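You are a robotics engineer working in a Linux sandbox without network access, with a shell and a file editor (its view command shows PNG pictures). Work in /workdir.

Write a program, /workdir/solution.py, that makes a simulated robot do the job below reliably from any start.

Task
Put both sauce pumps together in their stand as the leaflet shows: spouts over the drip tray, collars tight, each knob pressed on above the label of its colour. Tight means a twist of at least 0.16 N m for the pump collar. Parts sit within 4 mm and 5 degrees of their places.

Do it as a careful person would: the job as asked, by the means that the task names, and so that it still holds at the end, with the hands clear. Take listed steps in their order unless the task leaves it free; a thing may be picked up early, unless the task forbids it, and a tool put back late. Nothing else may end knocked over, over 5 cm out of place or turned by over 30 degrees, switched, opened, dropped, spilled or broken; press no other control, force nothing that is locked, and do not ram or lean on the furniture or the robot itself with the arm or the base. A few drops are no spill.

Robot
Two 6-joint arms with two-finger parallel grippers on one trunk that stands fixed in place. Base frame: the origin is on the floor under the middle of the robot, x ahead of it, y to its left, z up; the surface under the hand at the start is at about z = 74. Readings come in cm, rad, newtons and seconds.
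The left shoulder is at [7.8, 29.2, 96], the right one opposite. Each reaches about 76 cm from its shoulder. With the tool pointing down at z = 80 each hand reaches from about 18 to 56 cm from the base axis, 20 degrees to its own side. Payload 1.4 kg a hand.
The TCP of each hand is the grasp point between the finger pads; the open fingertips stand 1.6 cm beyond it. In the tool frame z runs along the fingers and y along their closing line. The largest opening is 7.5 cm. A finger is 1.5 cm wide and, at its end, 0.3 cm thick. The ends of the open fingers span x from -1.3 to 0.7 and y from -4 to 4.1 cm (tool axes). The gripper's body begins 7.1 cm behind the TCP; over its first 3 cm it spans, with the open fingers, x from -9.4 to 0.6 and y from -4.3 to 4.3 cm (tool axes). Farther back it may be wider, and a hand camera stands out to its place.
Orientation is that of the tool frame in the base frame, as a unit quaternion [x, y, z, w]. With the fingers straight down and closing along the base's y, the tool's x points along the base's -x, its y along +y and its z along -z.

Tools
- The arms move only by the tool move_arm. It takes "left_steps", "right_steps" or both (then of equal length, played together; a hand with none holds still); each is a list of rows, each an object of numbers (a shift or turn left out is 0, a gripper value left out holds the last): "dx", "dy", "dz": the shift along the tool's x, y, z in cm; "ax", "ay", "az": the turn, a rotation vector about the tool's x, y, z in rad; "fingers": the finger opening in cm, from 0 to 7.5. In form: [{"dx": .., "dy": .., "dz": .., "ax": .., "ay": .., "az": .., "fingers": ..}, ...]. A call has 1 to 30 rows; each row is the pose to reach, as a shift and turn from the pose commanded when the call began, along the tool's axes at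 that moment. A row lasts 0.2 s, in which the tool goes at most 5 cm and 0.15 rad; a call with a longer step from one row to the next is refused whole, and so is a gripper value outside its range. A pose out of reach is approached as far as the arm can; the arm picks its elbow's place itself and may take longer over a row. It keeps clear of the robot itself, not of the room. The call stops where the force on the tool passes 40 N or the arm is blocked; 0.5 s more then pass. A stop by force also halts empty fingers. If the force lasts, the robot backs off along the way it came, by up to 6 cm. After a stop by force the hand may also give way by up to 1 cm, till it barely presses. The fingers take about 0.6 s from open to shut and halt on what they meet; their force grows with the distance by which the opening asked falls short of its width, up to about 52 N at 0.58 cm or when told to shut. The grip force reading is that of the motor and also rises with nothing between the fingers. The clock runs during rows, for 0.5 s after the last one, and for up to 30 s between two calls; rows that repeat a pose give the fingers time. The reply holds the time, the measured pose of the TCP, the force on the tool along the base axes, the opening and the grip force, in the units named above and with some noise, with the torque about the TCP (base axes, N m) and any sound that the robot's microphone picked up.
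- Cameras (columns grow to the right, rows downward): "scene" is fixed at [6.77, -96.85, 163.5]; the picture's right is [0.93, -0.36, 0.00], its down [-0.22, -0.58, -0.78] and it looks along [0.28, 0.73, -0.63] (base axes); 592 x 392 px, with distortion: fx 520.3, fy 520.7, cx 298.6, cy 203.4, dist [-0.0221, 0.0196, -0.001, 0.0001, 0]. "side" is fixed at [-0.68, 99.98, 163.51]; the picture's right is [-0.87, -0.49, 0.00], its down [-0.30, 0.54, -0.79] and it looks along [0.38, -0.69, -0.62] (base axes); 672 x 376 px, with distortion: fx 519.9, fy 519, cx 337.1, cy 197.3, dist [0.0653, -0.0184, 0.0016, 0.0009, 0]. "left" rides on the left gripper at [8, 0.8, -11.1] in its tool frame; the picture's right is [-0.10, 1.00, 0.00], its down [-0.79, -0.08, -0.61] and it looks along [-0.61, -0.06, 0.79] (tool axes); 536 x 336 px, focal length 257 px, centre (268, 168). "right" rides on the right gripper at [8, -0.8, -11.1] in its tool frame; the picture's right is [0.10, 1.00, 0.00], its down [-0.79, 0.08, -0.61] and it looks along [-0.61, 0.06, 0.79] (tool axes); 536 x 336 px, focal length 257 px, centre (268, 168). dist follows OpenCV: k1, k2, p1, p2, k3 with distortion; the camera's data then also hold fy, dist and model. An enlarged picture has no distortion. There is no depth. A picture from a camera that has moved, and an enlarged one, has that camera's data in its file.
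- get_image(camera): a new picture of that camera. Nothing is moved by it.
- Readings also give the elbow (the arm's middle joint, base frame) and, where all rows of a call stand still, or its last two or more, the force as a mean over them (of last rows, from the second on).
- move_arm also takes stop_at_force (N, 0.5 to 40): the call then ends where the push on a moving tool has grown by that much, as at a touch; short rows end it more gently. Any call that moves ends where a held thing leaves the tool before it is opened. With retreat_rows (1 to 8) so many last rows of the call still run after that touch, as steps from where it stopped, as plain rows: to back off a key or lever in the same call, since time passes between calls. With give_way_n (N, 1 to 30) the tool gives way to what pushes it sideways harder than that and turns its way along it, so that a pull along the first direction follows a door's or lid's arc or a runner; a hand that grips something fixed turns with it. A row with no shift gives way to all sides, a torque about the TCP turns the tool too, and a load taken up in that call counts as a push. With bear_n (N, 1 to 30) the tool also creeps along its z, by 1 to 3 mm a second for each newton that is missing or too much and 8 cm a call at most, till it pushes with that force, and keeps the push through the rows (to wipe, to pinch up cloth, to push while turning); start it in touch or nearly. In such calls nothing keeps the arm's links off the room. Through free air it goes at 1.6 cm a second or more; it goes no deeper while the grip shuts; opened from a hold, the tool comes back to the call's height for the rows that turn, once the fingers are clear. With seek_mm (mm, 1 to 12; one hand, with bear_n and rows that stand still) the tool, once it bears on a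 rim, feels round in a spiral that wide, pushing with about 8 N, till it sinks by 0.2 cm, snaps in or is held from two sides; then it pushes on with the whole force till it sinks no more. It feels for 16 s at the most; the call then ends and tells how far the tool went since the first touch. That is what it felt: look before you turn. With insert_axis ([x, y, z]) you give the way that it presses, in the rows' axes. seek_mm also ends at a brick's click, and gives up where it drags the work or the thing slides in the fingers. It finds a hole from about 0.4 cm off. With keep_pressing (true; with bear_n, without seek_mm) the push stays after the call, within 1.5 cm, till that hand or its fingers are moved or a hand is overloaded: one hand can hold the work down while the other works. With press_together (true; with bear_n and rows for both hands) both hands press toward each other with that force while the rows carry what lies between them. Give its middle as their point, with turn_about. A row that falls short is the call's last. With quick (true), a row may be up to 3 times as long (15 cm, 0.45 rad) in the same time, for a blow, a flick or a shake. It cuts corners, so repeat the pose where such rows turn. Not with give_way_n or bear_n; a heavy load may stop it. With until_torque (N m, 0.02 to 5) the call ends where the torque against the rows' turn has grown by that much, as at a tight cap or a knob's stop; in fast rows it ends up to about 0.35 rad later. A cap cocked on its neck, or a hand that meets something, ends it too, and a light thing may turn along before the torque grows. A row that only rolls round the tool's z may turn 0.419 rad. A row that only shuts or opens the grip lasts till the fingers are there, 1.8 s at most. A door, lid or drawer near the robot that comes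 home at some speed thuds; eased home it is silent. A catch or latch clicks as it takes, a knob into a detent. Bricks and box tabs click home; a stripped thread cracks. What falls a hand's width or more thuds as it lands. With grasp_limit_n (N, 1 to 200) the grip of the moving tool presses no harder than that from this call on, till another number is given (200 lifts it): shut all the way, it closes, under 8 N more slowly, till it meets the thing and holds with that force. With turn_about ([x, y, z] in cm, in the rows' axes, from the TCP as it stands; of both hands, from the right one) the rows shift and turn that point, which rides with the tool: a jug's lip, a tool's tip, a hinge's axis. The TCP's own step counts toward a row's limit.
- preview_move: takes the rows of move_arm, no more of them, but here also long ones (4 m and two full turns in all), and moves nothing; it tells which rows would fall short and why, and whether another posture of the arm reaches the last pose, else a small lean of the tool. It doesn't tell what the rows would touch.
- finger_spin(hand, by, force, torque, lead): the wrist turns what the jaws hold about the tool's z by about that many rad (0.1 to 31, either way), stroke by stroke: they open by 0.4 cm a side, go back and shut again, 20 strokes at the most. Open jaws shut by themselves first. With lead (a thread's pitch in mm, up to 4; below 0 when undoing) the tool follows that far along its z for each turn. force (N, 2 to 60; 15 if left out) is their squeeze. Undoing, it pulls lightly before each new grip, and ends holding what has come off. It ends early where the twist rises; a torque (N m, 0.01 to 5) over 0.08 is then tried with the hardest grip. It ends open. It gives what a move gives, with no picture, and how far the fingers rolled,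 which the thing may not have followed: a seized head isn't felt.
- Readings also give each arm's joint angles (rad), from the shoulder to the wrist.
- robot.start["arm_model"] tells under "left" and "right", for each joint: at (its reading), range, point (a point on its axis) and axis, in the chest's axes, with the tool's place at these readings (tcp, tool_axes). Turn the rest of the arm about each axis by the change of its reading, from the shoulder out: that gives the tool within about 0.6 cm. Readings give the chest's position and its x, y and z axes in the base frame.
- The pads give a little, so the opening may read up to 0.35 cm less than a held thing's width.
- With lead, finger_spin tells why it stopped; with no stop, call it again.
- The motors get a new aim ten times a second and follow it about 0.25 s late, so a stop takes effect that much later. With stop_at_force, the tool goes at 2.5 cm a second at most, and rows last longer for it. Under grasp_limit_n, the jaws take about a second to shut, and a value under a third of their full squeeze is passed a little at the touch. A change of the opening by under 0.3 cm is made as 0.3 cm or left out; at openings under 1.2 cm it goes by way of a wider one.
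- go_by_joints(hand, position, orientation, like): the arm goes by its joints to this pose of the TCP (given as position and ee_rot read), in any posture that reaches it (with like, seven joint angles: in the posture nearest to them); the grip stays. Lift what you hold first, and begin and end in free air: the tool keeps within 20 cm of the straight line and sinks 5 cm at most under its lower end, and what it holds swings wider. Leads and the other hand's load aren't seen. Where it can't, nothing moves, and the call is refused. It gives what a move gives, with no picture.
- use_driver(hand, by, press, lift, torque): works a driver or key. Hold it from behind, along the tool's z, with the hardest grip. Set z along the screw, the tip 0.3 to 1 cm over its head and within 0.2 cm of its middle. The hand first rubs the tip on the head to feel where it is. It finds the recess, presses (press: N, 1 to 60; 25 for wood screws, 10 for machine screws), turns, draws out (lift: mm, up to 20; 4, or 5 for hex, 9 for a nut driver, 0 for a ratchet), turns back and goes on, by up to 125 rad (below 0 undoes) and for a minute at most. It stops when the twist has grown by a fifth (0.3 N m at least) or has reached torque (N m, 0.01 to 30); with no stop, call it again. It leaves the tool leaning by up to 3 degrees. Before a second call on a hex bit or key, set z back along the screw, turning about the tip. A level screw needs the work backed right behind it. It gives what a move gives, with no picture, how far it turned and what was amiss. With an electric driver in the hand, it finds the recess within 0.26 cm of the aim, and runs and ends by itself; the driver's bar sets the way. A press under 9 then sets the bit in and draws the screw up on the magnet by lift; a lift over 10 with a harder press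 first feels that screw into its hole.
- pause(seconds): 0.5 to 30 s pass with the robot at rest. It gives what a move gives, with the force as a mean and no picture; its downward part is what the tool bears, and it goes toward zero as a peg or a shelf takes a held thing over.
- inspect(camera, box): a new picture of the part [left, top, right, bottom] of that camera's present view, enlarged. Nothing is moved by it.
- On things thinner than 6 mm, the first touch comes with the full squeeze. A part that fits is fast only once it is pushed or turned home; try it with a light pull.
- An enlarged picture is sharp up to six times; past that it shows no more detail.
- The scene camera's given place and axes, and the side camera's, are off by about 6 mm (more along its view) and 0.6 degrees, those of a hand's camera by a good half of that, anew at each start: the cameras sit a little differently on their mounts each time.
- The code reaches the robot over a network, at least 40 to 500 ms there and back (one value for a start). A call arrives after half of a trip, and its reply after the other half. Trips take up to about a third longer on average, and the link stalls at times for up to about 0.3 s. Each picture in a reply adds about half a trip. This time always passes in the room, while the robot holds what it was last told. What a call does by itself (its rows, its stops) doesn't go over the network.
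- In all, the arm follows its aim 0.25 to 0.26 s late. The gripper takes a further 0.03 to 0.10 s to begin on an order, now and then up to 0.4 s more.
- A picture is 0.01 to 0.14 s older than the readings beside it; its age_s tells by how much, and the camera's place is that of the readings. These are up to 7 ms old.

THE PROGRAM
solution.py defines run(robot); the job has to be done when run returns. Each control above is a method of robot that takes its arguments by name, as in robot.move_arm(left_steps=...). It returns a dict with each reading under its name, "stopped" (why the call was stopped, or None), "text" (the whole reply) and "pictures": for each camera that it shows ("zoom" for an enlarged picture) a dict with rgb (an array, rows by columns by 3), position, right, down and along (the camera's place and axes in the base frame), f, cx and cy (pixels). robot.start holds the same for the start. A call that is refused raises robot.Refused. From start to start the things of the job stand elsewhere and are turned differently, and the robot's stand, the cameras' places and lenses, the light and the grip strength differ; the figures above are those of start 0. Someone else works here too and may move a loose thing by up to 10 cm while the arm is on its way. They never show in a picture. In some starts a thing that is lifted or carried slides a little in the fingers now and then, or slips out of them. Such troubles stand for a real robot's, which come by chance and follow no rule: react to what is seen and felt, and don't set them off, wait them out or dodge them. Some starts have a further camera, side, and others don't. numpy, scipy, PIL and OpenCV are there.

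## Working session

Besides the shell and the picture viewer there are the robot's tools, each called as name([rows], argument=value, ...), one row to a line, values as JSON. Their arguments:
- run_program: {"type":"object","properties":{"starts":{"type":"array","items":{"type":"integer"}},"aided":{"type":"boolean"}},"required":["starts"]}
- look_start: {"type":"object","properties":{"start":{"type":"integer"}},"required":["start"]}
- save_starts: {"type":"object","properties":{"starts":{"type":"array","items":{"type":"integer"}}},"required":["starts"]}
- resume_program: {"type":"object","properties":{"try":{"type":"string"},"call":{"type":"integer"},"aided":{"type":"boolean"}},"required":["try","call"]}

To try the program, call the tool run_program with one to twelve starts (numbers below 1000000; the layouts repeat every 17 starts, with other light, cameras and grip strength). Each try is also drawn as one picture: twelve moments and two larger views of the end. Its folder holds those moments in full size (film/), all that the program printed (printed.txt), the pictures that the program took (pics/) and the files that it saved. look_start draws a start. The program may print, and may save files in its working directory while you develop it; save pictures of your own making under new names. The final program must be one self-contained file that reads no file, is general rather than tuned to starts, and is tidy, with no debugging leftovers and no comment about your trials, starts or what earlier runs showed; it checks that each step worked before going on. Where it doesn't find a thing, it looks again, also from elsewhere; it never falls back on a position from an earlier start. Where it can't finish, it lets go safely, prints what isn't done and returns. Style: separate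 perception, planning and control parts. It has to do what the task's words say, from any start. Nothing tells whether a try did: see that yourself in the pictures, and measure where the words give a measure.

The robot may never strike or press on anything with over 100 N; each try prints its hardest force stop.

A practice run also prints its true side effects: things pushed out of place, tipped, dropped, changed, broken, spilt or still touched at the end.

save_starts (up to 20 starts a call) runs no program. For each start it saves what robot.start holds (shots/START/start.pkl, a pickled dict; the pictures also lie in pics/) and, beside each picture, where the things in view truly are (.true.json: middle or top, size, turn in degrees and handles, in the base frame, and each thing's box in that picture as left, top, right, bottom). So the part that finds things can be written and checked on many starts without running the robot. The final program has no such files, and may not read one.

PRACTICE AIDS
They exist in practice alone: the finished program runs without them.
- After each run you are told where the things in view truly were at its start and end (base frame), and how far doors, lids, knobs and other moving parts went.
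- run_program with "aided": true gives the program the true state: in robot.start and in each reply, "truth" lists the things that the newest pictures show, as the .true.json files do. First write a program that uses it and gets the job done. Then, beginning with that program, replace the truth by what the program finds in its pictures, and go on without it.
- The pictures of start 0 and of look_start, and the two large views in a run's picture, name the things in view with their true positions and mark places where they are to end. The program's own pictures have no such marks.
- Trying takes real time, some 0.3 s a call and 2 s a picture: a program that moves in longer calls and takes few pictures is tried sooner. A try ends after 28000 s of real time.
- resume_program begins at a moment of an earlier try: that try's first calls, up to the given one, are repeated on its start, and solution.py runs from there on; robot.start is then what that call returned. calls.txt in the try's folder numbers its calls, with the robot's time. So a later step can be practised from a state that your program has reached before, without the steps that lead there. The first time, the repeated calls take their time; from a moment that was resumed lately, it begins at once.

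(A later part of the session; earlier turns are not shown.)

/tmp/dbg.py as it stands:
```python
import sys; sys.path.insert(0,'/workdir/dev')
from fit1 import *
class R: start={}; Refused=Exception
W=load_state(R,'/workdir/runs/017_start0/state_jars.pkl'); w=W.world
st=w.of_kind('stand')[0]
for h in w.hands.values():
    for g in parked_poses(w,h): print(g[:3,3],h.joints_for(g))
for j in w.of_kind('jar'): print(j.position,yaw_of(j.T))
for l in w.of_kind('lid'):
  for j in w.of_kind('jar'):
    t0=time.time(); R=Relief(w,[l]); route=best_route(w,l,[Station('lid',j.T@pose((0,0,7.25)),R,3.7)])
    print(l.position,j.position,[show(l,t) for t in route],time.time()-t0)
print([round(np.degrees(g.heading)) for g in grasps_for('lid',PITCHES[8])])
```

run_program(starts=[151,152,153,154,155,156,157,158,159,160,161,162], aided=false)

```text
start 151: the program ran to its end; ended at 1973 s after 1118 calls; force stops 0; side effects: none; picture: runs/051_start151/film.png
truly, at the start (base frame, cm): sauce jar middle [37.1, 22.9, 78.0], turned 90.0 degrees; pump lid middle [67.4, 34.5, 76.8], turned -168.0 degrees; pump barrel middle [57.6, 29.8, 79.0], turned -15.0 degrees; pump plunger middle [45.5, 36.2, 81.1], turned -90.0 degrees; sauce jar middle [65.5, -10.5, 78.0], turned -64.0 degrees; pump lid middle [68.3, -27.9, 76.8], turned 44.0 degrees; pump barrel middle [54.9, 22.7, 79.0], turned -7.0 degrees; pump plunger middle [45.5, 25.2, 81.1], turned -90.0 degrees; drip tray middle [40.3, -1.5, 74.9], turned -121.0 degrees; pump collar middle [47.3, -17.5, 75.4], turned 50.0 degrees; red pump knob middle [37.8, -25.1, 75.5], turned -157.0 degrees; pump collar middle [50.0, -28.9, 75.4], turned 101.0 degrees; yellow pump knob middle [38.2, -34.1, 75.5],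 turned 18.0 degrees; herb dip pot middle [54.5, 52.5, 75.1], turned -80.0 degrees; pizza box right lid wing middle [40.9, 74.7, 74.1], turned to 0.0 degrees (shut 90.0, open 0.0); pizza box lid flap middle [51.5, 63.9, 74.1], turned to 0.0 degrees (shut 90.0, open 0.0)
truly, at the end (base frame, cm): sauce jar middle [61.3, 11.9, 78.4], turned 89.0 degrees; pump lid middle [59.5, 11.9, 84.5], turned -90.0 degrees; pump barrel middle [62.6, 11.9, 80.6], turned -33.0 degrees; pump plunger middle [62.7, 11.8, 82.9], turned -122.0 degrees; sauce jar middle [61.4, 1.2, 78.4], turned -91.0 degrees; pump lid middle [59.5, 1.2, 84.5], turned -90.0 degrees; pump barrel middle [62.5, 1.2, 80.6], turned -42.0 degrees; pump plunger middle [62.6, 1.2, 82.9], turned -98.0 degrees; drip tray middle [52.4, 6.5, 75.3], turned -90.0 degrees; pump collar middle [62.6, 11.9, 84.8], turned 80.0 degrees; red pump knob middle [62.7, 11.8, 89.9], turned -119.0 degrees; pump collar middle [62.6, 1.2, 84.8], turned 122.0 degrees; yellow pump knob middle [62.6, 1.2, 89.9], turned -2.0 degrees; herb dip pot middle [54.5, 52.5, 75.1], turned -80.0 degrees
truly, parts that move: pizza box right lid wing turns from 90 (shut) to 0 (open) degrees: 0 at the start, 0 to 0 on the way, 0 at the end; pizza box lid flap turns from 90 (shut) to 0 (open) degrees: 0 at the start, 0 to 0 on the way, 0 at the end
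Both pumps are put together.

start 152: the program ran to its end; ended at 1961 s after 945 calls; force stops 0; side effects: none; picture: runs/051_start152/film.png
truly, at the start (base frame, cm): sauce jar middle [52.1, 19.0, 78.0], turned 62.0 degrees; pump lid middle [60.7, 34.3, 76.8], turned -110.0 degrees; pump barrel middle [31.5, 34.0, 79.0], turned -109.0 degrees; pump plunger middle [40.5, 31.2, 81.1], turned -90.0 degrees; sauce jar middle [62.8, -13.8, 78.0], turned -85.0 degrees; pump lid middle [67.7, -29.5, 76.8], turned 31.0 degrees; pump barrel middle [30.6, 19.2, 79.0], turned 113.0 degrees; pump plunger middle [40.5, 20.2, 81.1], turned -90.0 degrees; drip tray middle [36.0, 5.5, 74.9], turned -68.0 degrees; pump collar middle [33.7, -18.2, 75.4], turned -45.0 degrees; red pump knob middle [52.6, -23.8, 75.5], turned -118.0 degrees; pump collar middle [42.4, -32.4, 75.4], turned -44.0 degrees; yellow pump knob middle [33.6, -31.6, 75.5], turned 16.0 degrees; herb dip pot middle [49.5, 47.5, 75.1], turned -80.0 degrees
truly, at the end (base frame, cm): sauce jar middle [56.5, 6.8, 78.4], turned 88.0 degrees; pump lid middle [54.7, 6.9, 84.5], turned -90.0 degrees; pump barrel middle [57.8, 6.9, 80.6], turned 163.0 degrees; pump plunger middle [57.9, 6.9, 82.9], turned -109.0 degrees; sauce jar middle [56.4, -3.8, 78.4], turned -91.0 degrees; pump lid middle [54.6, -3.7, 84.5], turned -90.0 degrees; pump barrel middle [57.7, -3.8, 80.6], turned 69.0 degrees; pump plunger middle [57.7, -3.8, 82.9], turned -117.0 degrees; drip tray middle [47.7, 1.5, 75.3], turned -90.0 degrees; pump collar middle [57.8, 6.8, 84.8], turned -7.0 degrees; red pump knob middle [57.9, 6.9, 89.9], turned -90.0 degrees; pump collar middle [57.7, -3.7, 84.8], turned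 -15.0 degrees; yellow pump knob middle [57.7, -3.8, 89.9], turned 119.0 degrees; herb dip pot middle [49.5, 47.5, 75.1], turned -80.0 degrees; pizza box lid flap middle [46.5, 58.9, 74.1], turned to 0.0 degrees (shut 90.0, open 0.0); chilli dip pot middle [60.5, 47.5, 75.1], turned -105.0 degrees
truly, parts that move: pizza box lid flap turns from 90 (shut) to 0 (open) degrees: 0 at the start, 0 to 0 on the way, 0 at the end
Setback: the knob is not where it was.
Both pumps are put together.

start 153: the program ran to its end; ended at 1599 s after 872 calls; force stops 0; side effects: none; picture: runs/051_start153/film.png
truly, at the start (base frame, cm): sauce jar middle [51.1, 17.2, 78.0], turned -96.0 degrees; pump lid middle [58.8, 34.0, 76.8], turned -5.0 degrees; pump barrel middle [38.3, 44.0, 79.0], turned -165.0 degrees; pump plunger middle [40.5, 31.2, 81.1], turned -90.0 degrees; sauce jar middle [50.1, -18.0, 78.0], turned -85.0 degrees; pump lid middle [69.8, -31.9, 76.8], turned 120.0 degrees; pump barrel middle [33.7, 26.4, 79.0], turned -94.0 degrees; pump plunger middle [40.5, 20.2, 81.1], turned -90.0 degrees; drip tray middle [35.2, 4.0, 74.9], turned -96.0 degrees; pump collar middle [39.3, -21.9, 75.4], turned 99.0 degrees; red pump knob middle [40.6, -28.7, 75.5], turned -77.0 degrees; pump collar middle [34.8, -14.4, 75.4], turned 107.0 degrees; yellow pump knob middle [32.8, -31.2, 75.5], turned -146.0 degrees; herb dip pot middle [49.5, 47.5, 75.1], turned -80.0 degrees; chilli dip pot middle [60.5, 47.5, 75.1], turned -105.0 degrees
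truly, at the end (base frame, cm): sauce jar middle [56.5, 6.8, 78.4], turned -92.0 degrees; pump lid middle [54.5, 6.9, 84.5], turned -90.0 degrees; pump barrel middle [57.6, 6.9, 80.6], turned 144.0 degrees; pump plunger middle [57.7, 6.9, 82.9], turned -110.0 degrees; sauce jar middle [56.4, -3.8, 78.4], turned -92.0 degrees; pump lid middle [54.5, -3.7, 84.5], turned -90.0 degrees; pump barrel middle [57.6, -3.8, 80.6], turned -170.0 degrees; pump plunger middle [57.5, -3.8, 82.9], turned -110.0 degrees; drip tray middle [47.5, 1.6, 75.3], turned -90.0 degrees; pump collar middle [57.6, -3.7, 84.8], turned 160.0 degrees; red pump knob middle [57.7, 6.9, 89.9], turned -88.0 degrees; pump collar middle [57.6, 6.9, 84.8], turned 147.0 degrees; yellow pump knob middle [57.5, -3.8, 89.9], turned -47.0 degrees; herb dip pot middle [49.5, 47.5, 75.1], turned -80.0 degrees; pizza box lid flap middle [46.5, 58.9, 74.1], turned to 0.0 degrees (shut 90.0, open 0.0); chilli dip pot middle [60.5, 47.5, 75.1], turned -105.0 degrees
truly, parts that move: pizza box lid flap turns from 90 (shut) to 0 (open) degrees: 0 at the start, 0 to 0 on the way, 0 at the end
Both pumps are put together.

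start 154: the program ran to its end; ended at 2286 s after 1095 calls; force stops 0; side effects: none; picture: runs/051_start154/film.png
truly, at the start (base frame, cm): sauce jar middle [56.3, 25.2, 78.0], turned -85.0 degrees; pump lid middle [62.9, 39.1, 76.8], turned -109.0 degrees; pump barrel middle [47.3, 39.7, 79.0], turned 33.0 degrees; pump plunger middle [40.5, 36.2, 81.1], turned -90.0 degrees; sauce jar middle [60.5, -11.0, 78.0], turned 83.0 degrees; pump lid middle [56.7, -29.0, 76.8], turned 41.0 degrees; pump barrel middle [46.7, 2.1, 79.4], turned -30.0 degrees; pump plunger middle [40.5, 25.2, 81.1], turned -90.0 degrees; drip tray middle [37.7, 2.4, 74.9], turned -89.0 degrees; pump collar middle [30.5, 13.0, 75.4], turned 169.0 degrees; red pump knob middle [48.8, -16.0, 75.5], turned 156.0 degrees; pump collar middle [35.7, -21.5, 75.4], turned -90.0 degrees; yellow pump knob middle [42.3, -11.4, 75.5], turned -21.0 degrees; herb dip pot middle [49.5, 52.5, 75.1], turned -80.0 degrees; pizza box right lid wing middle [35.9, 74.7, 74.1], turned to 0.0 degrees (shut 90.0, open 0.0); pizza box lid flap middle [46.5, 63.9, 74.1], turned to 0.0 degrees (shut 90.0, open 0.0)
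truly, at the end (base frame, cm): sauce jar middle [56.6, 11.8, 78.4], turned -92.0 degrees; pump lid middle [54.7, 11.8, 84.5], turned -90.0 degrees; pump barrel middle [57.7, 11.8, 80.6], turned 66.0 degrees; pump plunger middle [57.8, 11.8, 82.9], turned -121.0 degrees; sauce jar middle [56.5, 1.2, 78.4], turned 88.0 degrees; pump lid middle [54.6, 1.2, 84.5], turned -90.0 degrees; pump barrel middle [57.7, 1.1, 80.6], turned -47.0 degrees; pump plunger middle [57.7, 1.2, 82.9], turned -101.0 degrees; drip tray middle [47.6, 6.4, 75.3], turned -90.0 degrees; pump collar middle [57.7, 11.8, 84.8], turned -129.0 degrees; red pump knob middle [57.8, 11.8, 89.9], turned -173.0 degrees; pump collar middle [57.7, 1.2, 84.8], turned -141.0 degrees; yellow pump knob middle [57.7, 1.2, 89.9], turned -1.0 degrees; herb dip pot middle [49.5, 52.5, 75.1], turned -80.0 degrees; pizza box lid flap middle [46.5, 63.9, 74.1], turned to 0.0 degrees (shut 90.0, open 0.0); chilli dip pot middle [60.5, 52.5, 75.1], turned -105.0 degrees
truly, parts that move: pizza box right lid wing turns from 90 (shut) to 0 (open) degrees: 0 at the start, 0 to 0 on the way, 0 at the end; pizza box lid flap turns from 90 (shut) to 0 (open) degrees: 0 at the start, 0 to 0 on the way, 0 at the end
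Setback: the fingers missed the jar.
Setback: the jar is not where it was.
Setback: stopped in row 6 (right hand): the held thing left the tool; the commanded pose is now the measured one.
Both pumps are put together.

start 155: the program ran to its end; ended at 1500 s after 885 calls; force stops 0; side effects: none; picture: runs/051_start155/film.png
truly, at the start (base frame, cm): sauce jar middle [47.0, 26.0, 78.0], turned -82.0 degrees; pump lid middle [49.3, 38.3, 76.8], turned -86.0 degrees; pump barrel middle [27.8, 24.7, 79.0], turned 152.0 degrees; pump plunger middle [35.5, 36.2, 81.1], turned -90.0 degrees; sauce jar middle [54.6, -14.5, 78.0], turned 92.0 degrees; pump lid middle [54.4, -26.3, 76.8], turned -86.0 degrees; pump barrel middle [59.2, 14.9, 79.0], turned -55.0 degrees; pump plunger middle [35.5, 25.2, 81.1], turned -90.0 degrees; drip tray middle [29.2, 7.3, 74.9], turned 91.0 degrees; pump collar middle [41.9, -8.5, 75.4], turned 173.0 degrees; red pump knob middle [31.5, -22.2, 75.5], turned 101.0 degrees; pump collar middle [26.9, -12.8, 75.4], turned 34.0 degrees; yellow pump knob middle [39.7, -24.1, 75.5], turned -123.0 degrees; herb dip pot middle [44.5, 52.5, 75.1], turned -80.0 degrees; chilli dip pot middle [55.5, 52.5, 75.1], turned -105.0 degrees
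truly, at the end (base frame, cm): sauce jar middle [51.5, 11.8, 78.4], turned -92.0 degrees; pump lid middle [49.6, 11.7, 84.5], turned -90.0 degrees; pump barrel middle [52.8, 1.3, 80.6], turned -160.0 degrees; pump plunger middle [52.7, 11.7, 82.9], turned -119.0 degrees; sauce jar middle [51.5, 1.3, 78.4], turned 88.0 degrees; pump lid middle [49.6, 1.3, 84.5], turned -90.0 degrees; pump barrel middle [52.7, 11.7, 80.6], turned -61.0 degrees; pump plunger middle [52.8, 1.3, 82.9], turned -136.0 degrees; drip tray middle [42.6, 6.5, 75.3], turned 90.0 degrees; pump collar middle [52.7, 11.7, 84.8], turned -176.0 degrees; red pump knob middle [52.7, 11.7, 89.9], turned 142.0 degrees; pump collar middle [52.7, 1.3, 84.8], turned 74.0 degrees; yellow pump knob middle [52.8, 1.3, 89.9], turned -103.0 degrees; herb dip pot middle [44.5, 52.5, 75.1], turned -80.0 degrees; pizza box lid flap middle [41.5, 63.9, 74.1], turned to 0.0 degrees (shut 90.0, open 0.0); chilli dip pot middle [55.5, 52.5, 75.1], turned -105.0 degrees
truly, parts that move: pizza box lid flap turns from 90 (shut) to 0 (open) degrees: 0 at the start, 0 to 0 on the way, 0 at the end
Setback: the tray has moved.
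Setback: the tray has moved.
Both pumps are put together.

start 156: the program ran to its end; ended at 721 s after 477 calls; force stops 0; side effects: none; picture: runs/051_start156/film.png
truly, at the start (base frame, cm): sauce jar middle [52.1, 19.7, 78.0], turned 19.0 degrees; pump lid middle [63.0, 34.9, 76.8], turned -79.0 degrees; pump barrel middle [26.5, 27.2, 79.0], turned 37.0 degrees; pump plunger middle [35.5, 31.2, 81.1], turned -90.0 degrees; sauce jar middle [57.4, -17.5, 78.0], turned -67.0 degrees; pump lid middle [51.8, -32.5, 76.8], turned -110.0 degrees; pump barrel middle [53.2, -0.9, 79.4], turned 124.0 degrees; pump plunger middle [35.5, 20.2, 81.1], turned -90.0 degrees; drip tray middle [35.6, -13.3, 74.9], turned 103.0 degrees; pump collar middle [44.9, -19.6, 75.4], turned -168.0 degrees; red pump knob middle [38.8, -28.4, 75.5], turned 175.0 degrees; pump collar middle [25.1, -16.3, 75.4], turned 123.0 degrees; yellow pump knob middle [29.0, -34.7, 75.5], turned -84.0 degrees; herb dip pot middle [44.5, 47.5, 75.1], turned -80.0 degrees
truly, at the end (base frame, cm): sauce jar middle [52.1, 19.7, 78.0], turned 19.0 degrees; pump lid middle [63.0, 34.9, 76.8], turned -79.0 degrees; pump barrel middle [26.5, 27.2, 79.0], turned 37.0 degrees; pump plunger middle [35.5, 31.2, 81.1], turned -90.0 degrees; sauce jar middle [57.4, -17.5, 78.0], turned -67.0 degrees; pump lid middle [51.8, -32.5, 76.8], turned -110.0 degrees; pump barrel middle [53.2, -0.9, 79.4], turned 124.0 degrees; pump plunger middle [35.5, 20.2, 81.1], turned -90.0 degrees; drip tray middle [42.4, 6.2, 75.8], turned 91.0 degrees; pump collar middle [44.9, -19.6, 75.4], turned -168.0 degrees; red pump knob middle [38.8, -28.4, 75.5], turned 175.0 degrees; pump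 collar middle [25.1, -16.3, 75.4], turned 123.0 degrees; yellow pump knob middle [29.0, -34.7, 75.5], turned -84.0 degrees; herb dip pot middle [44.5, 47.5, 75.1], turned -80.0 degrees; pizza box lid flap middle [41.5, 58.9, 74.1], turned to 0.0 degrees (shut 90.0, open 0.0); chilli dip pot middle [55.5, 47.5, 75.1], turned -105.0 degrees
truly, parts that move: pizza box lid flap turns from 90 (shut) to 0 (open) degrees: 0 at the start, 0 to 0 on the way, 0 at the end
Setback: the tray has moved.
Setback: stopped in row 6 (right hand): the held thing left the tool; the commanded pose is now the measured one.
Stopped: stopped in row 6 (right hand): the held thing left the tool; the commanded pose is now the measured one. Not done: the drip tray, the jars, the lids, the barrels, the plungers, the collars, the knobs.

start 157: the program ran to its end; ended at 2093 s after 962 calls; force stops 0; side effects: none; picture: runs/051_start157/film.png
truly, at the start (base frame, cm): sauce jar middle [65.5, 18.2, 78.0], turned -6.0 degrees; pump lid middle [63.8, 33.2, 76.8], turned -81.0 degrees; pump barrel middle [44.8, 51.2, 79.0], turned -70.0 degrees; pump plunger middle [45.5, 31.2, 81.1], turned -90.0 degrees; sauce jar middle [61.1, -15.4, 78.0], turned 97.0 degrees; pump lid middle [75.8, -24.8, 76.8], turned -17.0 degrees; pump barrel middle [37.4, 21.6, 79.0], turned -131.0 degrees; pump plunger middle [45.5, 20.2, 81.1], turned -90.0 degrees; drip tray middle [43.0, 0.5, 74.9], turned 96.0 degrees; pump collar middle [36.9, -18.2, 75.4], turned 72.0 degrees; red pump knob middle [55.7, -25.5, 75.5], turned -54.0 degrees; pump collar middle [47.8, -25.3, 75.4], turned -8.0 degrees; yellow pump knob middle [36.1, -25.5, 75.5], turned 85.0 degrees; pizza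 box right lid wing middle [40.9, 69.7, 74.1], turned to 0.0 degrees (shut 90.0, open 0.0); pizza box lid flap middle [51.5, 58.9, 74.1], turned to 0.0 degrees (shut 90.0, open 0.0); herb dip pot middle [54.5, 47.5, 75.1], turned -80.0 degrees
truly, at the end (base frame, cm): sauce jar middle [61.4, 6.8, 78.4], turned -92.0 degrees; pump lid middle [59.5, 6.8, 84.5], turned -90.0 degrees; pump barrel middle [62.6, 6.7, 80.6], turned -129.0 degrees; pump plunger middle [62.6, 6.7, 82.9], turned -111.0 degrees; sauce jar middle [61.4, -3.8, 78.4], turned 88.0 degrees; pump lid middle [59.5, -3.8, 84.5], turned -90.0 degrees; pump barrel middle [62.6, -3.8, 80.6], turned 175.0 degrees; pump plunger middle [62.6, -3.8, 82.9], turned -100.0 degrees; drip tray middle [52.6, 1.6, 75.3], turned 90.0 degrees; pump collar middle [62.6, 6.8, 84.8], turned 112.0 degrees; red pump knob middle [62.6, 6.7, 89.9], turned 8.0 degrees; pump collar middle [62.6, -3.8, 84.8], turned -9.0 degrees; yellow pump knob middle [62.6, -3.8, 89.9], turned 56.0 degrees; herb dip pot middle [54.5, 47.5, 75.1], turned -80.0 degrees; pizza box lid flap middle [51.5, 58.9, 74.1], turned to 0.0 degrees (shut 90.0, open 0.0)
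truly, parts that move: pizza box right lid wing turns from 90 (shut) to 0 (open) degrees: 0 at the start, 0 to 0 on the way, 0 at the end; pizza box lid flap turns from 90 (shut) to 0 (open) degrees: 0 at the start, 0 to 0 on the way, 0 at the end
Both pumps are put together.

start 158: the program ran to its end; ended at 1559 s after 902 calls; force stops 0; side effects: none; picture: runs/051_start158/film.png
truly, at the start (base frame, cm): sauce jar middle [62.3, 16.5, 78.0], turned 85.0 degrees; pump lid middle [54.0, 33.1, 76.8], turned -32.0 degrees; pump barrel middle [32.1, 27.3, 79.0], turned 165.0 degrees; pump plunger middle [40.5, 31.2, 81.1], turned -90.0 degrees; sauce jar middle [54.1, -19.2, 78.0], turned -94.0 degrees; pump lid middle [62.1, -32.3, 76.8], turned -91.0 degrees; pump barrel middle [34.0, 33.0, 79.0], turned 175.0 degrees; pump plunger middle [40.5, 20.2, 81.1], turned -90.0 degrees; drip tray middle [40.7, -11.5, 74.9], turned -75.0 degrees; pump collar middle [44.5, -30.6, 75.4], turned 33.0 degrees; red pump knob middle [31.9, -31.1, 75.5], turned -86.0 degrees; pump collar middle [31.3, -16.5, 75.4], turned -6.0 degrees; yellow pump knob middle [33.1, 7.6, 75.5], turned 88.0 degrees; herb dip pot middle [49.5, 47.5, 75.1], turned -80.0 degrees; chilli dip pot middle [60.5, 47.5, 75.1], turned -105.0 degrees
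truly, at the end (base frame, cm): sauce jar middle [56.5, 6.8, 78.4], turned 88.0 degrees; pump lid middle [54.5, 6.7, 84.5], turned -90.0 degrees; pump barrel middle [57.7, -3.8, 80.6], turned 101.0 degrees; pump plunger middle [57.6, 6.9, 82.9], turned -117.0 degrees; sauce jar middle [56.5, -3.8, 78.4], turned -92.0 degrees; pump lid middle [54.6, -3.8, 84.5], turned -90.0 degrees; pump barrel middle [57.6, 6.8, 80.6], turned -165.0 degrees; pump plunger middle [57.6, -3.8, 82.9], turned -118.0 degrees; drip tray middle [47.7, 1.5, 75.3], turned 90.0 degrees; pump collar middle [57.7, -3.8, 84.8], turned 35.0 degrees; red pump knob middle [57.6, 6.8, 89.9], turned -105.0 degrees; pump collar middle [57.6, 6.7, 84.8], turned 34.0 degrees; yellow pump knob middle [57.6, -3.8, 89.9], turned 59.0 degrees; herb dip pot middle [49.5, 47.5, 75.1], turned -80.0 degrees; pizza box lid flap middle [46.5, 58.9, 74.1], turned to 0.0 degrees (shut 90.0, open 0.0); chilli dip pot middle [60.5, 47.5, 75.1], turned -105.0 degrees
truly, parts that move: pizza box lid flap turns from 90 (shut) to 0 (open) degrees: 0 at the start, 0 to 0 on the way, 0 at the end
Setback: the tray has moved.
Setback: the tray is not where it was.
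Both pumps are put together.

start 159: the program ran to its end; ended at 1774 s after 1002 calls; force stops 0; side effects: none; picture: runs/051_start159/film.png
truly, at the start (base frame, cm): sauce jar middle [63.0, 6.9, 78.0], turned -59.0 degrees; pump lid middle [59.4, 22.0, 76.8], turned 89.0 degrees; pump barrel middle [46.9, -7.7, 79.0], turned 0.0 degrees; pump plunger middle [45.5, 16.2, 81.1], turned -90.0 degrees; sauce jar middle [62.1, -32.7, 78.0], turned -12.0 degrees; pump lid middle [79.6, -46.9, 76.8], turned 44.0 degrees; pump barrel middle [45.5, 31.2, 79.0], turned -56.0 degrees; pump plunger middle [45.5, 5.2, 81.1], turned -90.0 degrees; drip tray middle [38.8, -12.1, 74.9], turned -102.0 degrees; pump collar middle [49.0, -44.7, 75.4], turned -27.0 degrees; red pump knob middle [47.4, -34.3, 75.5], turned 99.0 degrees; pump collar middle [37.2, -36.2, 75.4], turned 68.0 degrees; yellow pump knob middle [48.1, -26.8, 75.5], turned 162.0 degrees; pizza box right lid wing middle [40.9, 54.7, 74.1], turned to 0.0 degrees (shut 90.0, open 0.0); pizza box lid flap middle [51.5, 43.9, 74.1], turned to 0.0 degrees (shut 90.0, open 0.0); pizza box right back ear middle [40.0, 66.6, 74.1], turned to 0.0 degrees (shut 90.0, open 0.0)
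truly, at the end (base frame, cm): sauce jar middle [61.4, -8.2, 78.4], turned -92.0 degrees; pump lid middle [59.7, -8.1, 84.5], turned -90.0 degrees; pump barrel middle [62.6, -18.8, 80.6], turned -21.0 degrees; pump plunger middle [62.8, -8.1, 82.9], turned -122.0 degrees; sauce jar middle [61.5, -18.8, 78.4], turned 88.0 degrees; pump lid middle [59.6, -18.8, 84.5], turned -90.0 degrees; pump barrel middle [62.8, -8.1, 80.6], turned -114.0 degrees; pump plunger middle [62.7, -18.8, 82.9], turned -118.0 degrees; drip tray middle [52.6, -13.5, 75.3], turned -90.0 degrees; pump collar middle [62.6, -18.8, 84.8], turned 2.0 degrees; red pump knob middle [62.8, -8.1, 89.9], turned 128.0 degrees; pump collar middle [62.8, -8.1, 84.8], turned 147.0 degrees; yellow pump knob middle [62.7, -18.8, 89.9], turned 141.0 degrees; pizza box right lid wing middle [40.9, 54.7, 74.1], turned to 0.0 degrees (shut 90.0, open 0.0); herb dip pot middle [54.5, 32.5, 75.1], turned -80.0 degrees; pizza box lid flap middle [51.5, 43.9, 74.1], turned to 0.0 degrees (shut 90.0, open 0.0)
truly, parts that move: pizza box right lid wing turns from 90 (shut) to 0 (open) degrees: 0 at the start, 0 to 0 on the way, 0 at the end; pizza box lid flap turns from 90 (shut) to 0 (open) degrees: 0 at the start, 0 to 0 on the way, 0 at the end; pizza box right back ear turns from 90 (shut) to 0 (open) degrees: 0 at the start, 0 to 0 on the way, 0 at the end
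Setback: stopped in row 6 (right hand): the held thing left the tool; the commanded pose is now the measured one.
Both pumps are put together.

start 160: the program ran to its end; ended at 1819 s after 1045 calls; force stops 0; side effects: none; picture: runs/051_start160/film.png
truly, at the start (base frame, cm): sauce jar middle [61.5, 20.7, 78.0], turned 69.0 degrees; pump lid middle [70.9, 36.5, 76.8], turned 87.0 degrees; pump barrel middle [52.1, 37.3, 79.0], turned -26.0 degrees; pump plunger middle [45.5, 31.2, 81.1], turned -90.0 degrees; sauce jar middle [59.6, -17.1, 78.0], turned 164.0 degrees; pump lid middle [59.8, -32.4, 76.8], turned -105.0 degrees; pump barrel middle [52.7, 30.7, 79.0], turned 172.0 degrees; pump plunger middle [45.5, 20.2, 81.1], turned -90.0 degrees; drip tray middle [39.7, 3.5, 74.9], turned -82.0 degrees; pump collar middle [49.0, -19.9, 75.4], turned -129.0 degrees; red pump knob middle [38.6, -36.3, 75.5], turned -161.0 degrees; pump collar middle [37.9, -17.8, 75.4], turned 7.0 degrees; yellow pump knob middle [45.4, -28.6, 75.5], turned -73.0 degrees; pizza box right lid wing middle [40.9, 69.7, 74.1], turned to 0.0 degrees (shut 90.0, open 0.0); pizza box lid flap middle [51.5, 58.9, 74.1], turned to 0.0 degrees (shut 90.0, open 0.0); herb dip pot middle [54.5, 47.5, 75.1], turned -80.0 degrees
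truly, at the end (base frame, cm): sauce jar middle [61.4, 6.8, 78.4], turned 89.0 degrees; pump lid middle [59.5, 6.8, 84.5], turned -90.0 degrees; pump barrel middle [62.6, 6.9, 80.6], turned -21.0 degrees; pump plunger middle [62.6, 6.9, 82.9], turned -113.0 degrees; sauce jar middle [61.4, -3.9, 78.4], turned 89.0 degrees; pump lid middle [59.7, -3.9, 84.5], turned -90.0 degrees; pump barrel middle [62.8, -3.9, 80.6], turned -122.0 degrees; pump plunger middle [62.7, -3.9, 82.9], turned -118.0 degrees; drip tray middle [52.6, 1.5, 75.3], turned -90.0 degrees; pump collar middle [62.8, -3.8, 84.8], turned -119.0 degrees; red pump knob middle [62.6, 6.9, 89.9], turned -91.0 degrees; pump collar middle [62.6, 6.8, 84.8], turned 54.0 degrees; yellow pump knob middle [62.7, -3.9, 89.9], turned -52.0 degrees; herb dip pot middle [54.5, 47.5, 75.1], turned -80.0 degrees; pizza box lid flap middle [51.5, 58.9, 74.1], turned to 0.0 degrees (shut 90.0, open 0.0)
truly, parts that move: pizza box right lid wing turns from 90 (shut) to 0 (open) degrees: 0 at the start, 0 to 0 on the way, 0 at the end; pizza box lid flap turns from 90 (shut) to 0 (open) degrees: 0 at the start, 0 to 0 on the way, 0 at the end
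Setback: stopped in row 6 (left hand): the held thing left the tool; the commanded pose is now the measured one.
Both pumps are put together.

start 161: the program ran to its end; ended at 2024 s after 880 calls; force stops 0; side effects: none; picture: runs/051_start161/film.png
truly, at the start (base frame, cm): sauce jar middle [55.2, 19.0, 78.0], turned 162.0 degrees; pump lid middle [55.9, 33.8, 76.8], turned -85.0 degrees; pump barrel middle [40.6, 48.2, 79.0], turned 7.0 degrees; pump plunger middle [40.5, 31.2, 81.1], turned -90.0 degrees; sauce jar middle [60.1, -16.7, 78.0], turned 40.0 degrees; pump lid middle [55.3, -31.3, 76.8], turned -87.0 degrees; pump barrel middle [31.1, 21.8, 79.0], turned 127.0 degrees; pump plunger middle [40.5, 20.2, 81.1], turned -90.0 degrees; drip tray middle [35.0, -12.3, 74.9], turned -91.0 degrees; pump collar middle [47.1, -14.0, 75.4], turned 54.0 degrees; red pump knob middle [40.5, -35.2, 75.5], turned 90.0 degrees; pump collar middle [33.4, -36.2, 75.4], turned 9.0 degrees; yellow pump knob middle [43.1, -21.9, 75.5], turned 91.0 degrees
truly, at the end (base frame, cm): sauce jar middle [56.5, 6.8, 78.4], turned 88.0 degrees; pump lid middle [54.7, 6.8, 84.5], turned -90.0 degrees; pump barrel middle [57.7, 6.9, 80.6], turned -48.0 degrees; pump plunger middle [57.7, 6.9, 82.9], turned -107.0 degrees; sauce jar middle [56.5, -3.8, 78.4], turned 88.0 degrees; pump lid middle [54.7, -3.7, 84.5], turned -90.0 degrees; pump barrel middle [57.8, -3.8, 80.6], turned 82.0 degrees; pump plunger middle [57.7, -3.8, 82.9], turned -109.0 degrees; drip tray middle [47.6, 1.6, 75.3], turned -90.0 degrees; pump collar middle [57.7, 6.8, 84.8], turned 73.0 degrees; red pump knob middle [57.7, 6.9, 89.9], turned 98.0 degrees;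 pump collar middle [57.8, -3.8, 84.8], turned -21.0 degrees; yellow pump knob middle [57.7, -3.8, 89.9], turned 110.0 degrees; herb dip pot middle [49.5, 47.5, 75.1], turned -80.0 degrees; pizza box lid flap middle [46.5, 58.9, 74.1], turned to 0.0 degrees (shut 90.0, open 0.0); chilli dip pot middle [60.5, 47.5, 75.1], turned -105.0 degrees
truly, parts that move: pizza box lid flap turns from 90 (shut) to 0 (open) degrees: 0 at the start, 0 to 0 on the way, 0 at the end; pizza box right lid wing turns from 90 (shut) to 0 (open) degrees: 0 at the start, 0 to 0 on the way, 0 at the end
Both pumps are put together.

start 162: the program ran to its end; ended at 1747 s after 910 calls; force stops 0; side effects: none; picture: runs/051_start162/film.png
truly, at the start (base frame, cm): sauce jar middle [51.8, 19.5, 78.0], turned 86.0 degrees; pump lid middle [54.4, 35.3, 76.8], turned -72.0 degrees; pump barrel middle [32.0, 47.0, 79.0], turned 94.0 degrees; pump plunger middle [40.5, 31.2, 81.1], turned -90.0 degrees; sauce jar middle [58.4, -16.5, 78.0], turned -93.0 degrees; pump lid middle [62.8, -29.8, 76.8], turned -90.0 degrees; pump barrel middle [75.3, 34.2, 79.0], turned 15.0 degrees; pump plunger middle [40.5, 20.2, 81.1], turned -90.0 degrees; drip tray middle [35.8, 3.4, 74.9], turned 86.0 degrees; pump collar middle [44.6, -17.0, 75.4], turned 81.0 degrees; red pump knob middle [39.9, -24.0, 75.5], turned -111.0 degrees; pump collar middle [47.2, -29.1, 75.4], turned -55.0 degrees; yellow pump knob middle [33.8, -11.6, 75.5], turned 170.0 degrees; herb dip pot middle [49.5, 47.5, 75.1], turned -80.0 degrees
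truly, at the end (base frame, cm): sauce jar middle [56.5, 6.8, 78.4], turned 88.0 degrees; pump lid middle [54.5, 6.7, 84.5], turned -90.0 degrees; pump barrel middle [57.5, 6.8, 80.6], turned 6.0 degrees; pump plunger middle [57.6, 6.8, 82.9], turned -107.0 degrees; sauce jar middle [56.4, -3.8, 78.4], turned -92.0 degrees; pump lid middle [54.6, -3.8, 84.5], turned -90.0 degrees; pump barrel middle [57.7, -3.7, 80.6], turned -2.0 degrees; pump plunger middle [57.7, -3.7, 82.9], turned -118.0 degrees; drip tray middle [47.6, 1.5, 75.3], turned 90.0 degrees; pump collar middle [57.6, 6.7, 84.8], turned 112.0 degrees; red pump knob middle [57.6, 6.8, 89.9], turned -121.0 degrees; pump collar middle [57.7, -3.8, 84.8], turned -13.0 degrees; yellow pump knob middle [57.7, -3.7, 89.9], turned 119.0 degrees; herb dip pot middle [49.5, 47.5, 75.1], turned -80.0 degrees; pizza box lid flap middle [46.5, 58.9, 74.1], turned to 0.0 degrees (shut 90.0, open 0.0); chilli dip pot middle [60.5, 47.5, 75.1], turned -105.0 degrees
truly, parts that move: pizza box lid flap turns from 90 (shut) to 0 (open) degrees: 0 at the start, 0 to 0 on the way, 0 at the end; pizza box right lid wing turns from 90 (shut) to 0 (open) degrees: 0 at the start, 0 to 0 on the way, 0 at the end
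Setback: the collar is not where it was.
Both pumps are put together.
```

View /workdir/runs/051_start156/film.png

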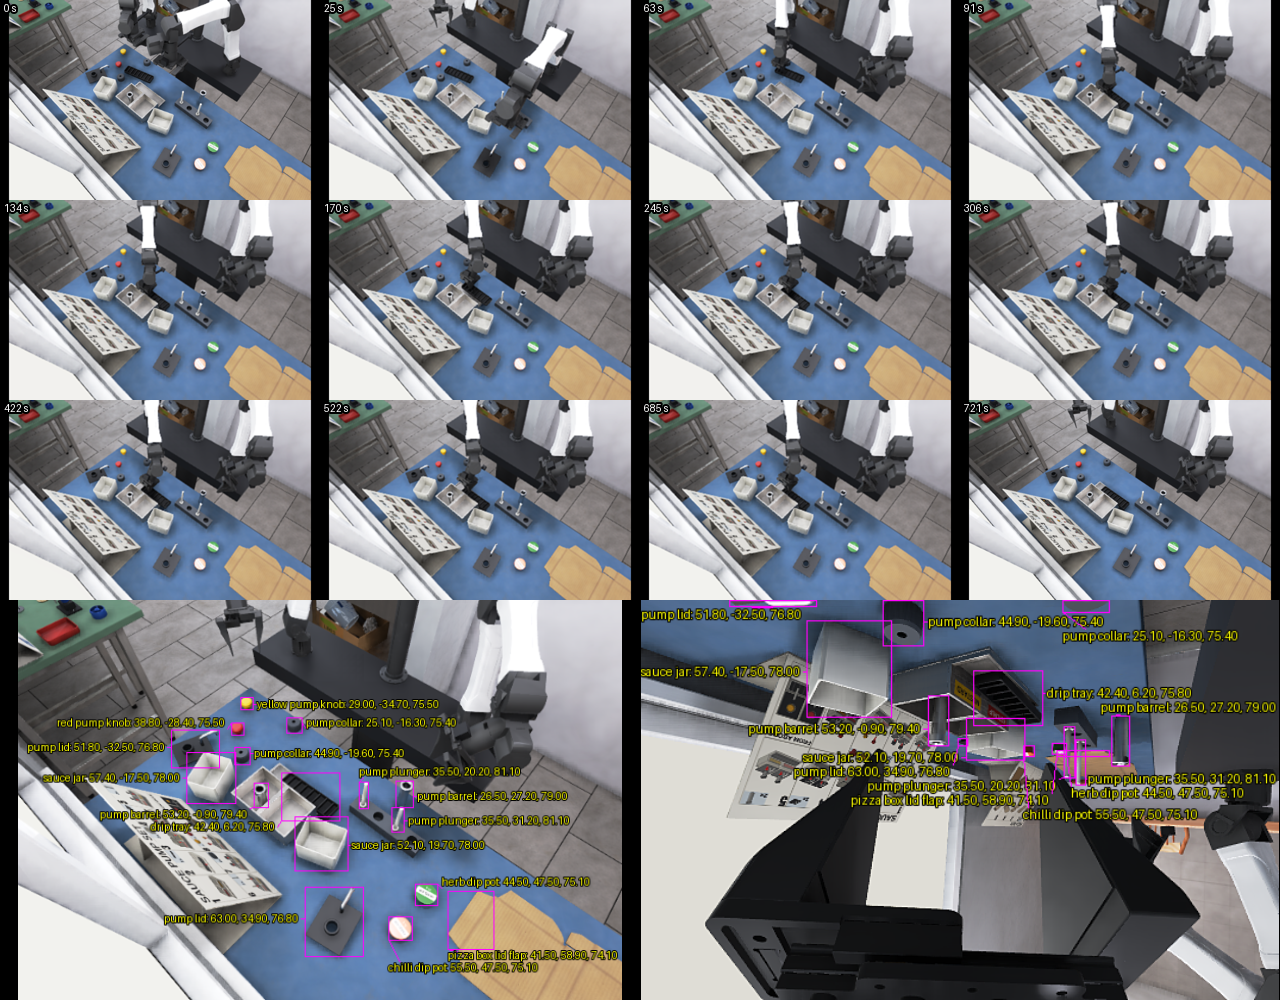

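```bash
cd /workdir; cp solution.py dev/fallback_051.py; cat dev/stub.py; cat dev/dbg.py
```

```text
import sys; sys.path.insert(0,'/workdir/dev')
from dbg import *
def run(robot):
    main(robot,no_side=int(os.getcwd().split('start')[-1])%2==1)
"""dev hooks for the whole job"""
import os; os.environ.setdefault('OPENBLAS_NUM_THREADS','1')
import sys,time,pickle,signal,traceback; sys.path[:0]=['/workdir/src','/workdir/dev']
import j_skills,k_job
from k_job import *
from models import from_truth
from ex import watchdog
cv2.setNumThreads(1); np.set_printoptions(precision=2,suppress=True,linewidth=250)
N=[0]; R=[None]; T0=time.time(); TR=j_skills.TR
OUT=open('log.txt','a',buffering=1) if 'runs' in os.getcwd() else sys.stdout
def P(*a): print(f'[{R[0].n if R[0] else 0}]',*a,file=OUT)
def note(self,a,good):
    if not a.views or not a.things: return
    N[0]+=1; ims=[]
    for c,pic in a.views.items():
        im=pic.rgb[...,::-1].copy()
        for (cc,t),o in a.outlines.items():
            for p in o.pixels if cc is c else (): cv2.circle(im,tuple(np.rint(p*16).astype(int)),11,(0,255,0) if good else (0,0,255),-1,cv2.LINE_AA,4)
        ims.append(cv2.resize(im,(im.shape[1]*336//im.shape[0],336),interpolation=cv2.INTER_AREA))
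    cv2.imwrite(f'v{R[0].n:04d}_{N[0]:04d}.jpg',np.hstack(ims),[1,80])
    name=lambda t:getattr(t,'kind','fing')[:4]
    P(f'     v{N[0]} {"".join(c.name[:2] for c in a.views)} s{a.score:.2f} u{a.surprise:.1f}','' if good else 'REJ',' '.join(name(t)+'/'.join('%.0f'%(100*m) for (c,tt),m in a.met.items() if tt is t) for t in list(a.support)[:5]))
def audit(world):
    """compare the belief with the truth, where there is one"""
    out=[]
    for t in world.things:
        c=[x for x in R[0].truth or () if x['name'].endswith(t.kind) and any(k in x['name'] for k in('pump','sauce','drip')) and t.kind in CENTRE]
        if c and R[0].n-R[0].told<6:
            p=apply(t.T,CENTRE[t.kind]); x=min(c,key=lambda x:np.linalg.norm(p-x['centre'])); d=x['centre']-p
            if np.linalg.norm(d)<12: out.append((t,d,x))
    return out
CENTRE=dict(jar=(0,0,4),lid=(-1.85,0,2.8),barrel=(0,0,5.05),plunger=(0,0,6.7),tray=(0,0,.9),collar=(0,0,1.4),knob=(0,0,1.5))
_locate=Worker.locate
def locate(s,views,thing,*a):
    try: _locate(s,views,thing,*a)
    finally:
        A=audit(s.world); off=np.median([d for _,d,_ in A],0) if len(A)>2 else 0
        for t,d,x in A:
            if t is thing: P('     truth' if np.linalg.norm(d-off)<.35 else 'OFF TRUTH',t.kind,(d-off),'tilt',x.get('tilt'),round(np.degrees(tilt_of(t.T))))
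Worker.locate=locate
World.note=note
_refit=World.refit; DUMPS=[0]
def refit(s,views,things,loosen,*a):
    before=s.belief.save(); sup=_refit(s,views,things,loosen,*a)
    if min(sup.values(),default=1)<.6 and DUMPS[0]<6 and R[0] and not a:
        DUMPS[0]+=1; after=s.belief.save(); s.belief.restore(before); r=s.robot; s.robot=None; g=s.ground; s.ground=None
        for t in s.things: t.shape=None
        raw={c:(cv2.imencode('.png',p.rgb)[1],p.f,p.centre,p.stated) for c,p in views.items()}
        pickle.dump((s,raw,things,R[0].truth),open(f'poor_{R[0].n:04d}_{DUMPS[0]}.pkl','wb')); s.robot=r; s.ground=g
        for t in s.things: t.shape=SHAPES[t.kind]
        s.belief.restore(after)
    return sup
World.refit=refit
def load_poor(path):
    w,raw,things,truth=pickle.load(open(path,'rb'))
    for t in w.things: t.shape=SHAPES[t.kind]
    views={c:Picture(dict(rgb=cv2.imdecode(b,1),f=f,cx=ce[0]+.5,cy=ce[1]+.5,position=S[:3,3],right=S[:3,0],down=S[:3,1],along=S[:3,2])) for c,(b,f,ce,S) in raw.items()}
    return w,views,things,truth
def _log(s,*a):
    if a[0]=='MOVE':
        _,t,tr=a; S=tr.socket.seat()
        a=('MOVE',t.kind,t.position.round(),round(np.degrees(yaw_of(t.T))),'tilt',round(np.degrees(tilt_of(t.T))),'cost %.1f'%tr.cost,tr.hand.name,'p',round(np.degrees(tr.pick.pitch)),'h',round(np.degrees(wrap(yaw_of(t.T)+tr.pick.heading))),round(np.degrees(wrap(yaw_of(S)+tr.place.heading))),'to',S[:3,3].round(),round(np.degrees(yaw_of(S))),'t%.0f'%(time.time()-T0))
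    P(*a) if str(a[0]).isupper() else P('  ',*a)
    if a[0]=='TROUBLE': print(R[0].n,*a)
Worker.log=_log
def _trace(s,k,sh,tu,miss):
    if k==0: TR.clear()
    TR.append(round(10*float(miss),1))
Arm.trace=_trace
Finder.verdict=lambda s,kind,thing,score,rough,fine:P('   FOUND' if fine>.6 else '   no   ',kind,thing.position.round(1),'tilt %.0f %.2f %.2f %.2f'%(np.degrees(tilt_of(thing.T)),score,rough,fine))
class Counted:
    def __init__(s,robot,n=0): s._r=robot; s.n=n; s.start=robot.start; s.Refused=robot.Refused; s.truth=robot.start.get('truth'); s.told=n; R[0]=s
    def __getattr__(s,name):
        f=getattr(s._r,name)
        def g(**k):
            r=f(**k); s.n+=1
            if r.get('truth'): s.truth=[x for x in (s.truth or ()) if s.n-s.told<2 and not any(x['name']==y['name'] and np.linalg.norm(np.subtract(x['centre'],y['centre']))<1.5 for y in r['truth'])]+r['truth']; s.told=s.n
            if r.get('heard'): P('HEARD',r['heard'])
            if any('out of reach' in k for k in r): P('SHORT',[(k,r[k]) for k in r if 'out of reach' in k])
            if r.get('stopped'): P('STOP',r['stopped'][:150])
            return r
        return g
def draw_ground(w,name='ground.png'):
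    Rf=Relief(w); h=np.clip((Rf.layers[0]-74)*9,0,255).astype(np.uint8); im=cv2.applyColorMap(h,cv2.COLORMAP_JET); im[(h==0)&~Rf.table]=0
    cv2.imwrite(name,im[::-1,::-1])
def checkpoint(job,name):
    w=job.world; r=w.robot; w.robot=None; c=job.carry; job.carry=None
    if name=='explored': draw_ground(w)
    for a in job.worker.arms.values(): a.reply={k:v for k,v in a.reply.items() if k not in('pictures','truth')}
    for t in w.things+list(job.finder.strays): t.shape=None
    pickle.dump((job,r.n),open(f'state_{r.n:04d}_{name}.pkl','wb')); w.robot=r; job.carry=c
    for t in w.things+list(job.finder.strays): t.shape=SHAPES[t.kind]
    P('SAVED',name)
    if name in STOP: raise SystemExit
STOP=set()
Job.checkpoint=checkpoint
def load(robot,path):
    job,n=pickle.load(open(path,'rb')); job.failed=[]; job.finder.__dict__.setdefault('strays',{}); job.finder.__dict__.setdefault('merits',{}); job.worker.__dict__.setdefault('snapped',set()); job.world.robot=Counted(robot,n) if robot else None
    for t in job.world.things+list(job.finder.strays): t.shape=SHAPES[t.kind]
    return job
def main(robot,state=None,limit=2400,no_side=False,then=None):
    watchdog(limit)
    if state: job=load(robot,state)
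    else:
        if no_side: robot.start['pictures'].pop('side',None)
        job=Job(Counted(robot))
    try:
        (then(job) if then else job.steps() if state else job.do()); print('DONE',R[0].n,round(time.time()-T0),round(time.process_time()))
    except Trouble as e:
        P(traceback.format_exc()); job.give_up(e)
    except SystemExit as e: print('EXIT',e,R[0].n)
```

```bash
cd /workdir; cp dev/stub.py solution.py; ls runs/051_start156/pics | wc -l; ls runs/051_start156/pics | head -60 | tr '\n' ' '
```

```text
468
000_left.json 000_left.png 000_right.json 000_right.png 000_scene.json 000_scene.png 000_side.json 000_side.png 001_zoom.json 001_zoom.png 002_zoom.json 002_zoom.png 006_zoom.json 006_zoom.png 007_zoom.json 007_zoom.png 008_zoom.json 008_zoom.png 009_zoom.json 009_zoom.png 010_zoom.json 010_zoom.png 011_zoom.json 011_zoom.png 012_zoom.json 012_zoom.png 013_zoom.json 013_zoom.png 014_zoom.json 014_zoom.png 015_zoom.json 015_zoom.png 016_zoom.json 016_zoom.png 017_zoom.json 017_zoom.png 018_zoom.json 018_zoom.png 020_zoom.json 020_zoom.png 021_zoom.json 021_zoom.png 022_zoom.json 022_zoom.png 023_zoom.json 023_zoom.png 024_zoom.json 024_zoom.png 025_zoom.json 025_zoom.png 028_zoom.json 028_zoom.png 030_zoom.json 030_zoom.png 033_zoom.json 033_zoom.png 035_zoom.json 035_zoom.png 038_zoom.json 038_zoom.png 
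```

run_program(starts=[156], aided=true)

```text
start 156: the program ran to its end; ended at 1524 s after 881 calls; force stops 0; side effects: none; picture: runs/052_start156/film.png
truly, at the start (base frame, cm): sauce jar middle [52.1, 19.7, 78.0], turned 19.0 degrees; pump lid middle [63.0, 34.9, 76.8], turned -79.0 degrees; pump barrel middle [26.5, 27.2, 79.0], turned 37.0 degrees; pump plunger middle [35.5, 31.2, 81.1], turned -90.0 degrees; sauce jar middle [57.4, -17.5, 78.0], turned -67.0 degrees; pump lid middle [51.8, -32.5, 76.8], turned -110.0 degrees; pump barrel middle [53.2, -0.9, 79.4], turned 124.0 degrees; pump plunger middle [35.5, 20.2, 81.1], turned -90.0 degrees; drip tray middle [35.6, -13.3, 74.9], turned 103.0 degrees; pump collar middle [44.9, -19.6, 75.4], turned -168.0 degrees; red pump knob middle [38.8, -28.4, 75.5], turned 175.0 degrees; pump collar middle [25.1, -16.3, 75.4], turned 123.0 degrees; yellow pump knob middle [29.0, -34.7, 75.5], turned -84.0 degrees; herb dip pot middle [44.5, 47.5, 75.1], turned -80.0 degrees
truly, at the end (base frame, cm): sauce jar middle [51.5, 6.8, 78.4], turned -92.0 degrees; pump lid middle [49.6, 6.9, 84.5], turned -90.0 degrees; pump barrel middle [52.6, 6.9, 80.6], turned 85.0 degrees; pump plunger middle [52.6, 6.9, 82.9], turned -118.0 degrees; sauce jar middle [51.5, -3.8, 78.4], turned -92.0 degrees; pump lid middle [49.5, -3.8, 84.5], turned -90.0 degrees; pump barrel middle [52.6, -3.8, 80.6], turned 126.0 degrees; pump plunger middle [52.5, -3.7, 82.9], turned -139.0 degrees; drip tray middle [42.5, 1.5, 75.3], turned 90.0 degrees; pump collar middle [52.6, -3.8, 84.8], turned -158.0 degrees; red pump knob middle [52.6, 6.9, 89.9], turned -107.0 degrees; pump collar middle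 [52.7, 6.9, 84.8], turned -179.0 degrees; yellow pump knob middle [52.5, -3.7, 89.9], turned -114.0 degrees; herb dip pot middle [44.5, 47.5, 75.1], turned -80.0 degrees; pizza box lid flap middle [41.5, 58.9, 74.1], turned to 0.0 degrees (shut 90.0, open 0.0); chilli dip pot middle [55.5, 47.5, 75.1], turned -105.0 degrees
truly, parts that move: pizza box lid flap turns from 90 (shut) to 0 (open) degrees: 0 at the start, 0 to 0 on the way, 0 at the end
Setback: the jar has moved.
168 TROUBLE the jar has moved 
Setback: the arm fell short of a pose.
341 TROUBLE the arm fell short of a pose 
DONE 881 723 51
```

```bash
cd /workdir; sed -n 55,135p runs/051_start156/calls.txt | awk '{printf "%s:%s:%s ", $1,$2,substr($4,1,4)}'; echo; cd runs/051_start156/pics; ls *.png | awk -F_ '$1>=60 && $1<=125' | tr '\n' ' '
```

```text
55:54.8:insp 56:54.9:insp 57:57.5:move 58:61.3:move 59:61.3:insp 60:62.8:move 61:64.6:move 62:67.5:move 63:67.5:insp 64:67.6:insp 65:67.8:insp 66:67.9:insp 67:72.0:move 68:72.0:insp 69:72.2:insp 70:72.3:insp 71:72.4:insp 72:76.2:move 73:78.5:move 74:80.9:move 75:83.4:move 76:85.8:move 77:88.2:move 78:90.9:move 79:93.5:move 80:96.9:move 81:100.5:move 82:100.5:insp 83:100.7:insp 84:100.8:insp 85:100.9:insp 86:104.2:move 87:106.7:move 88:109.1:move 89:111.5:move 90:114.3:move 91:117.6:move 92:121.2:move 93:121.3:insp 94:121.4:insp 95:121.5:insp 96:121.6:insp 97:124.9:move 98:127.9:move 99:130.4:move 100:133.8:move 101:137.0:move 102:138.4:move 103:142.0:move 104:142.0:insp 105:142.1:insp 106:142.2:insp 107:142.3:insp 108:144.7:move 109:144.7:insp 110:144.8:insp 111:144.9:insp 112:145.1:insp 113:145.8:insp 114:145.9:insp 115:148.4:move 116:151.0:move 117:155.2:move 118:155.2:insp 119:157.7:move 120:160.1:move 121:162.6:move 122:164.9:move 123:166.3:move 124:168.1:move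 125:169.7:move 126:169.8:insp 127:169.9:insp 128:170.0:insp 129:170.1:insp 130:174.2:move 131:174.3:insp 132:174.4:insp 133:174.5:insp 134:174.6:insp 135:178.2:move 
060_zoom.png 061_zoom.png 062_zoom.png 063_zoom.png 064_zoom.png 068_zoom.png 073_zoom.png 074_zoom.png 075_zoom.png 076_zoom.png 079_zoom.png 080_zoom.png 081_zoom.png 082_zoom.png 097_zoom.png 098_zoom.png 099_zoom.png 100_zoom.png 111_zoom.png 112_zoom.png 113_zoom.png 114_zoom.png 125_zoom.png 
```

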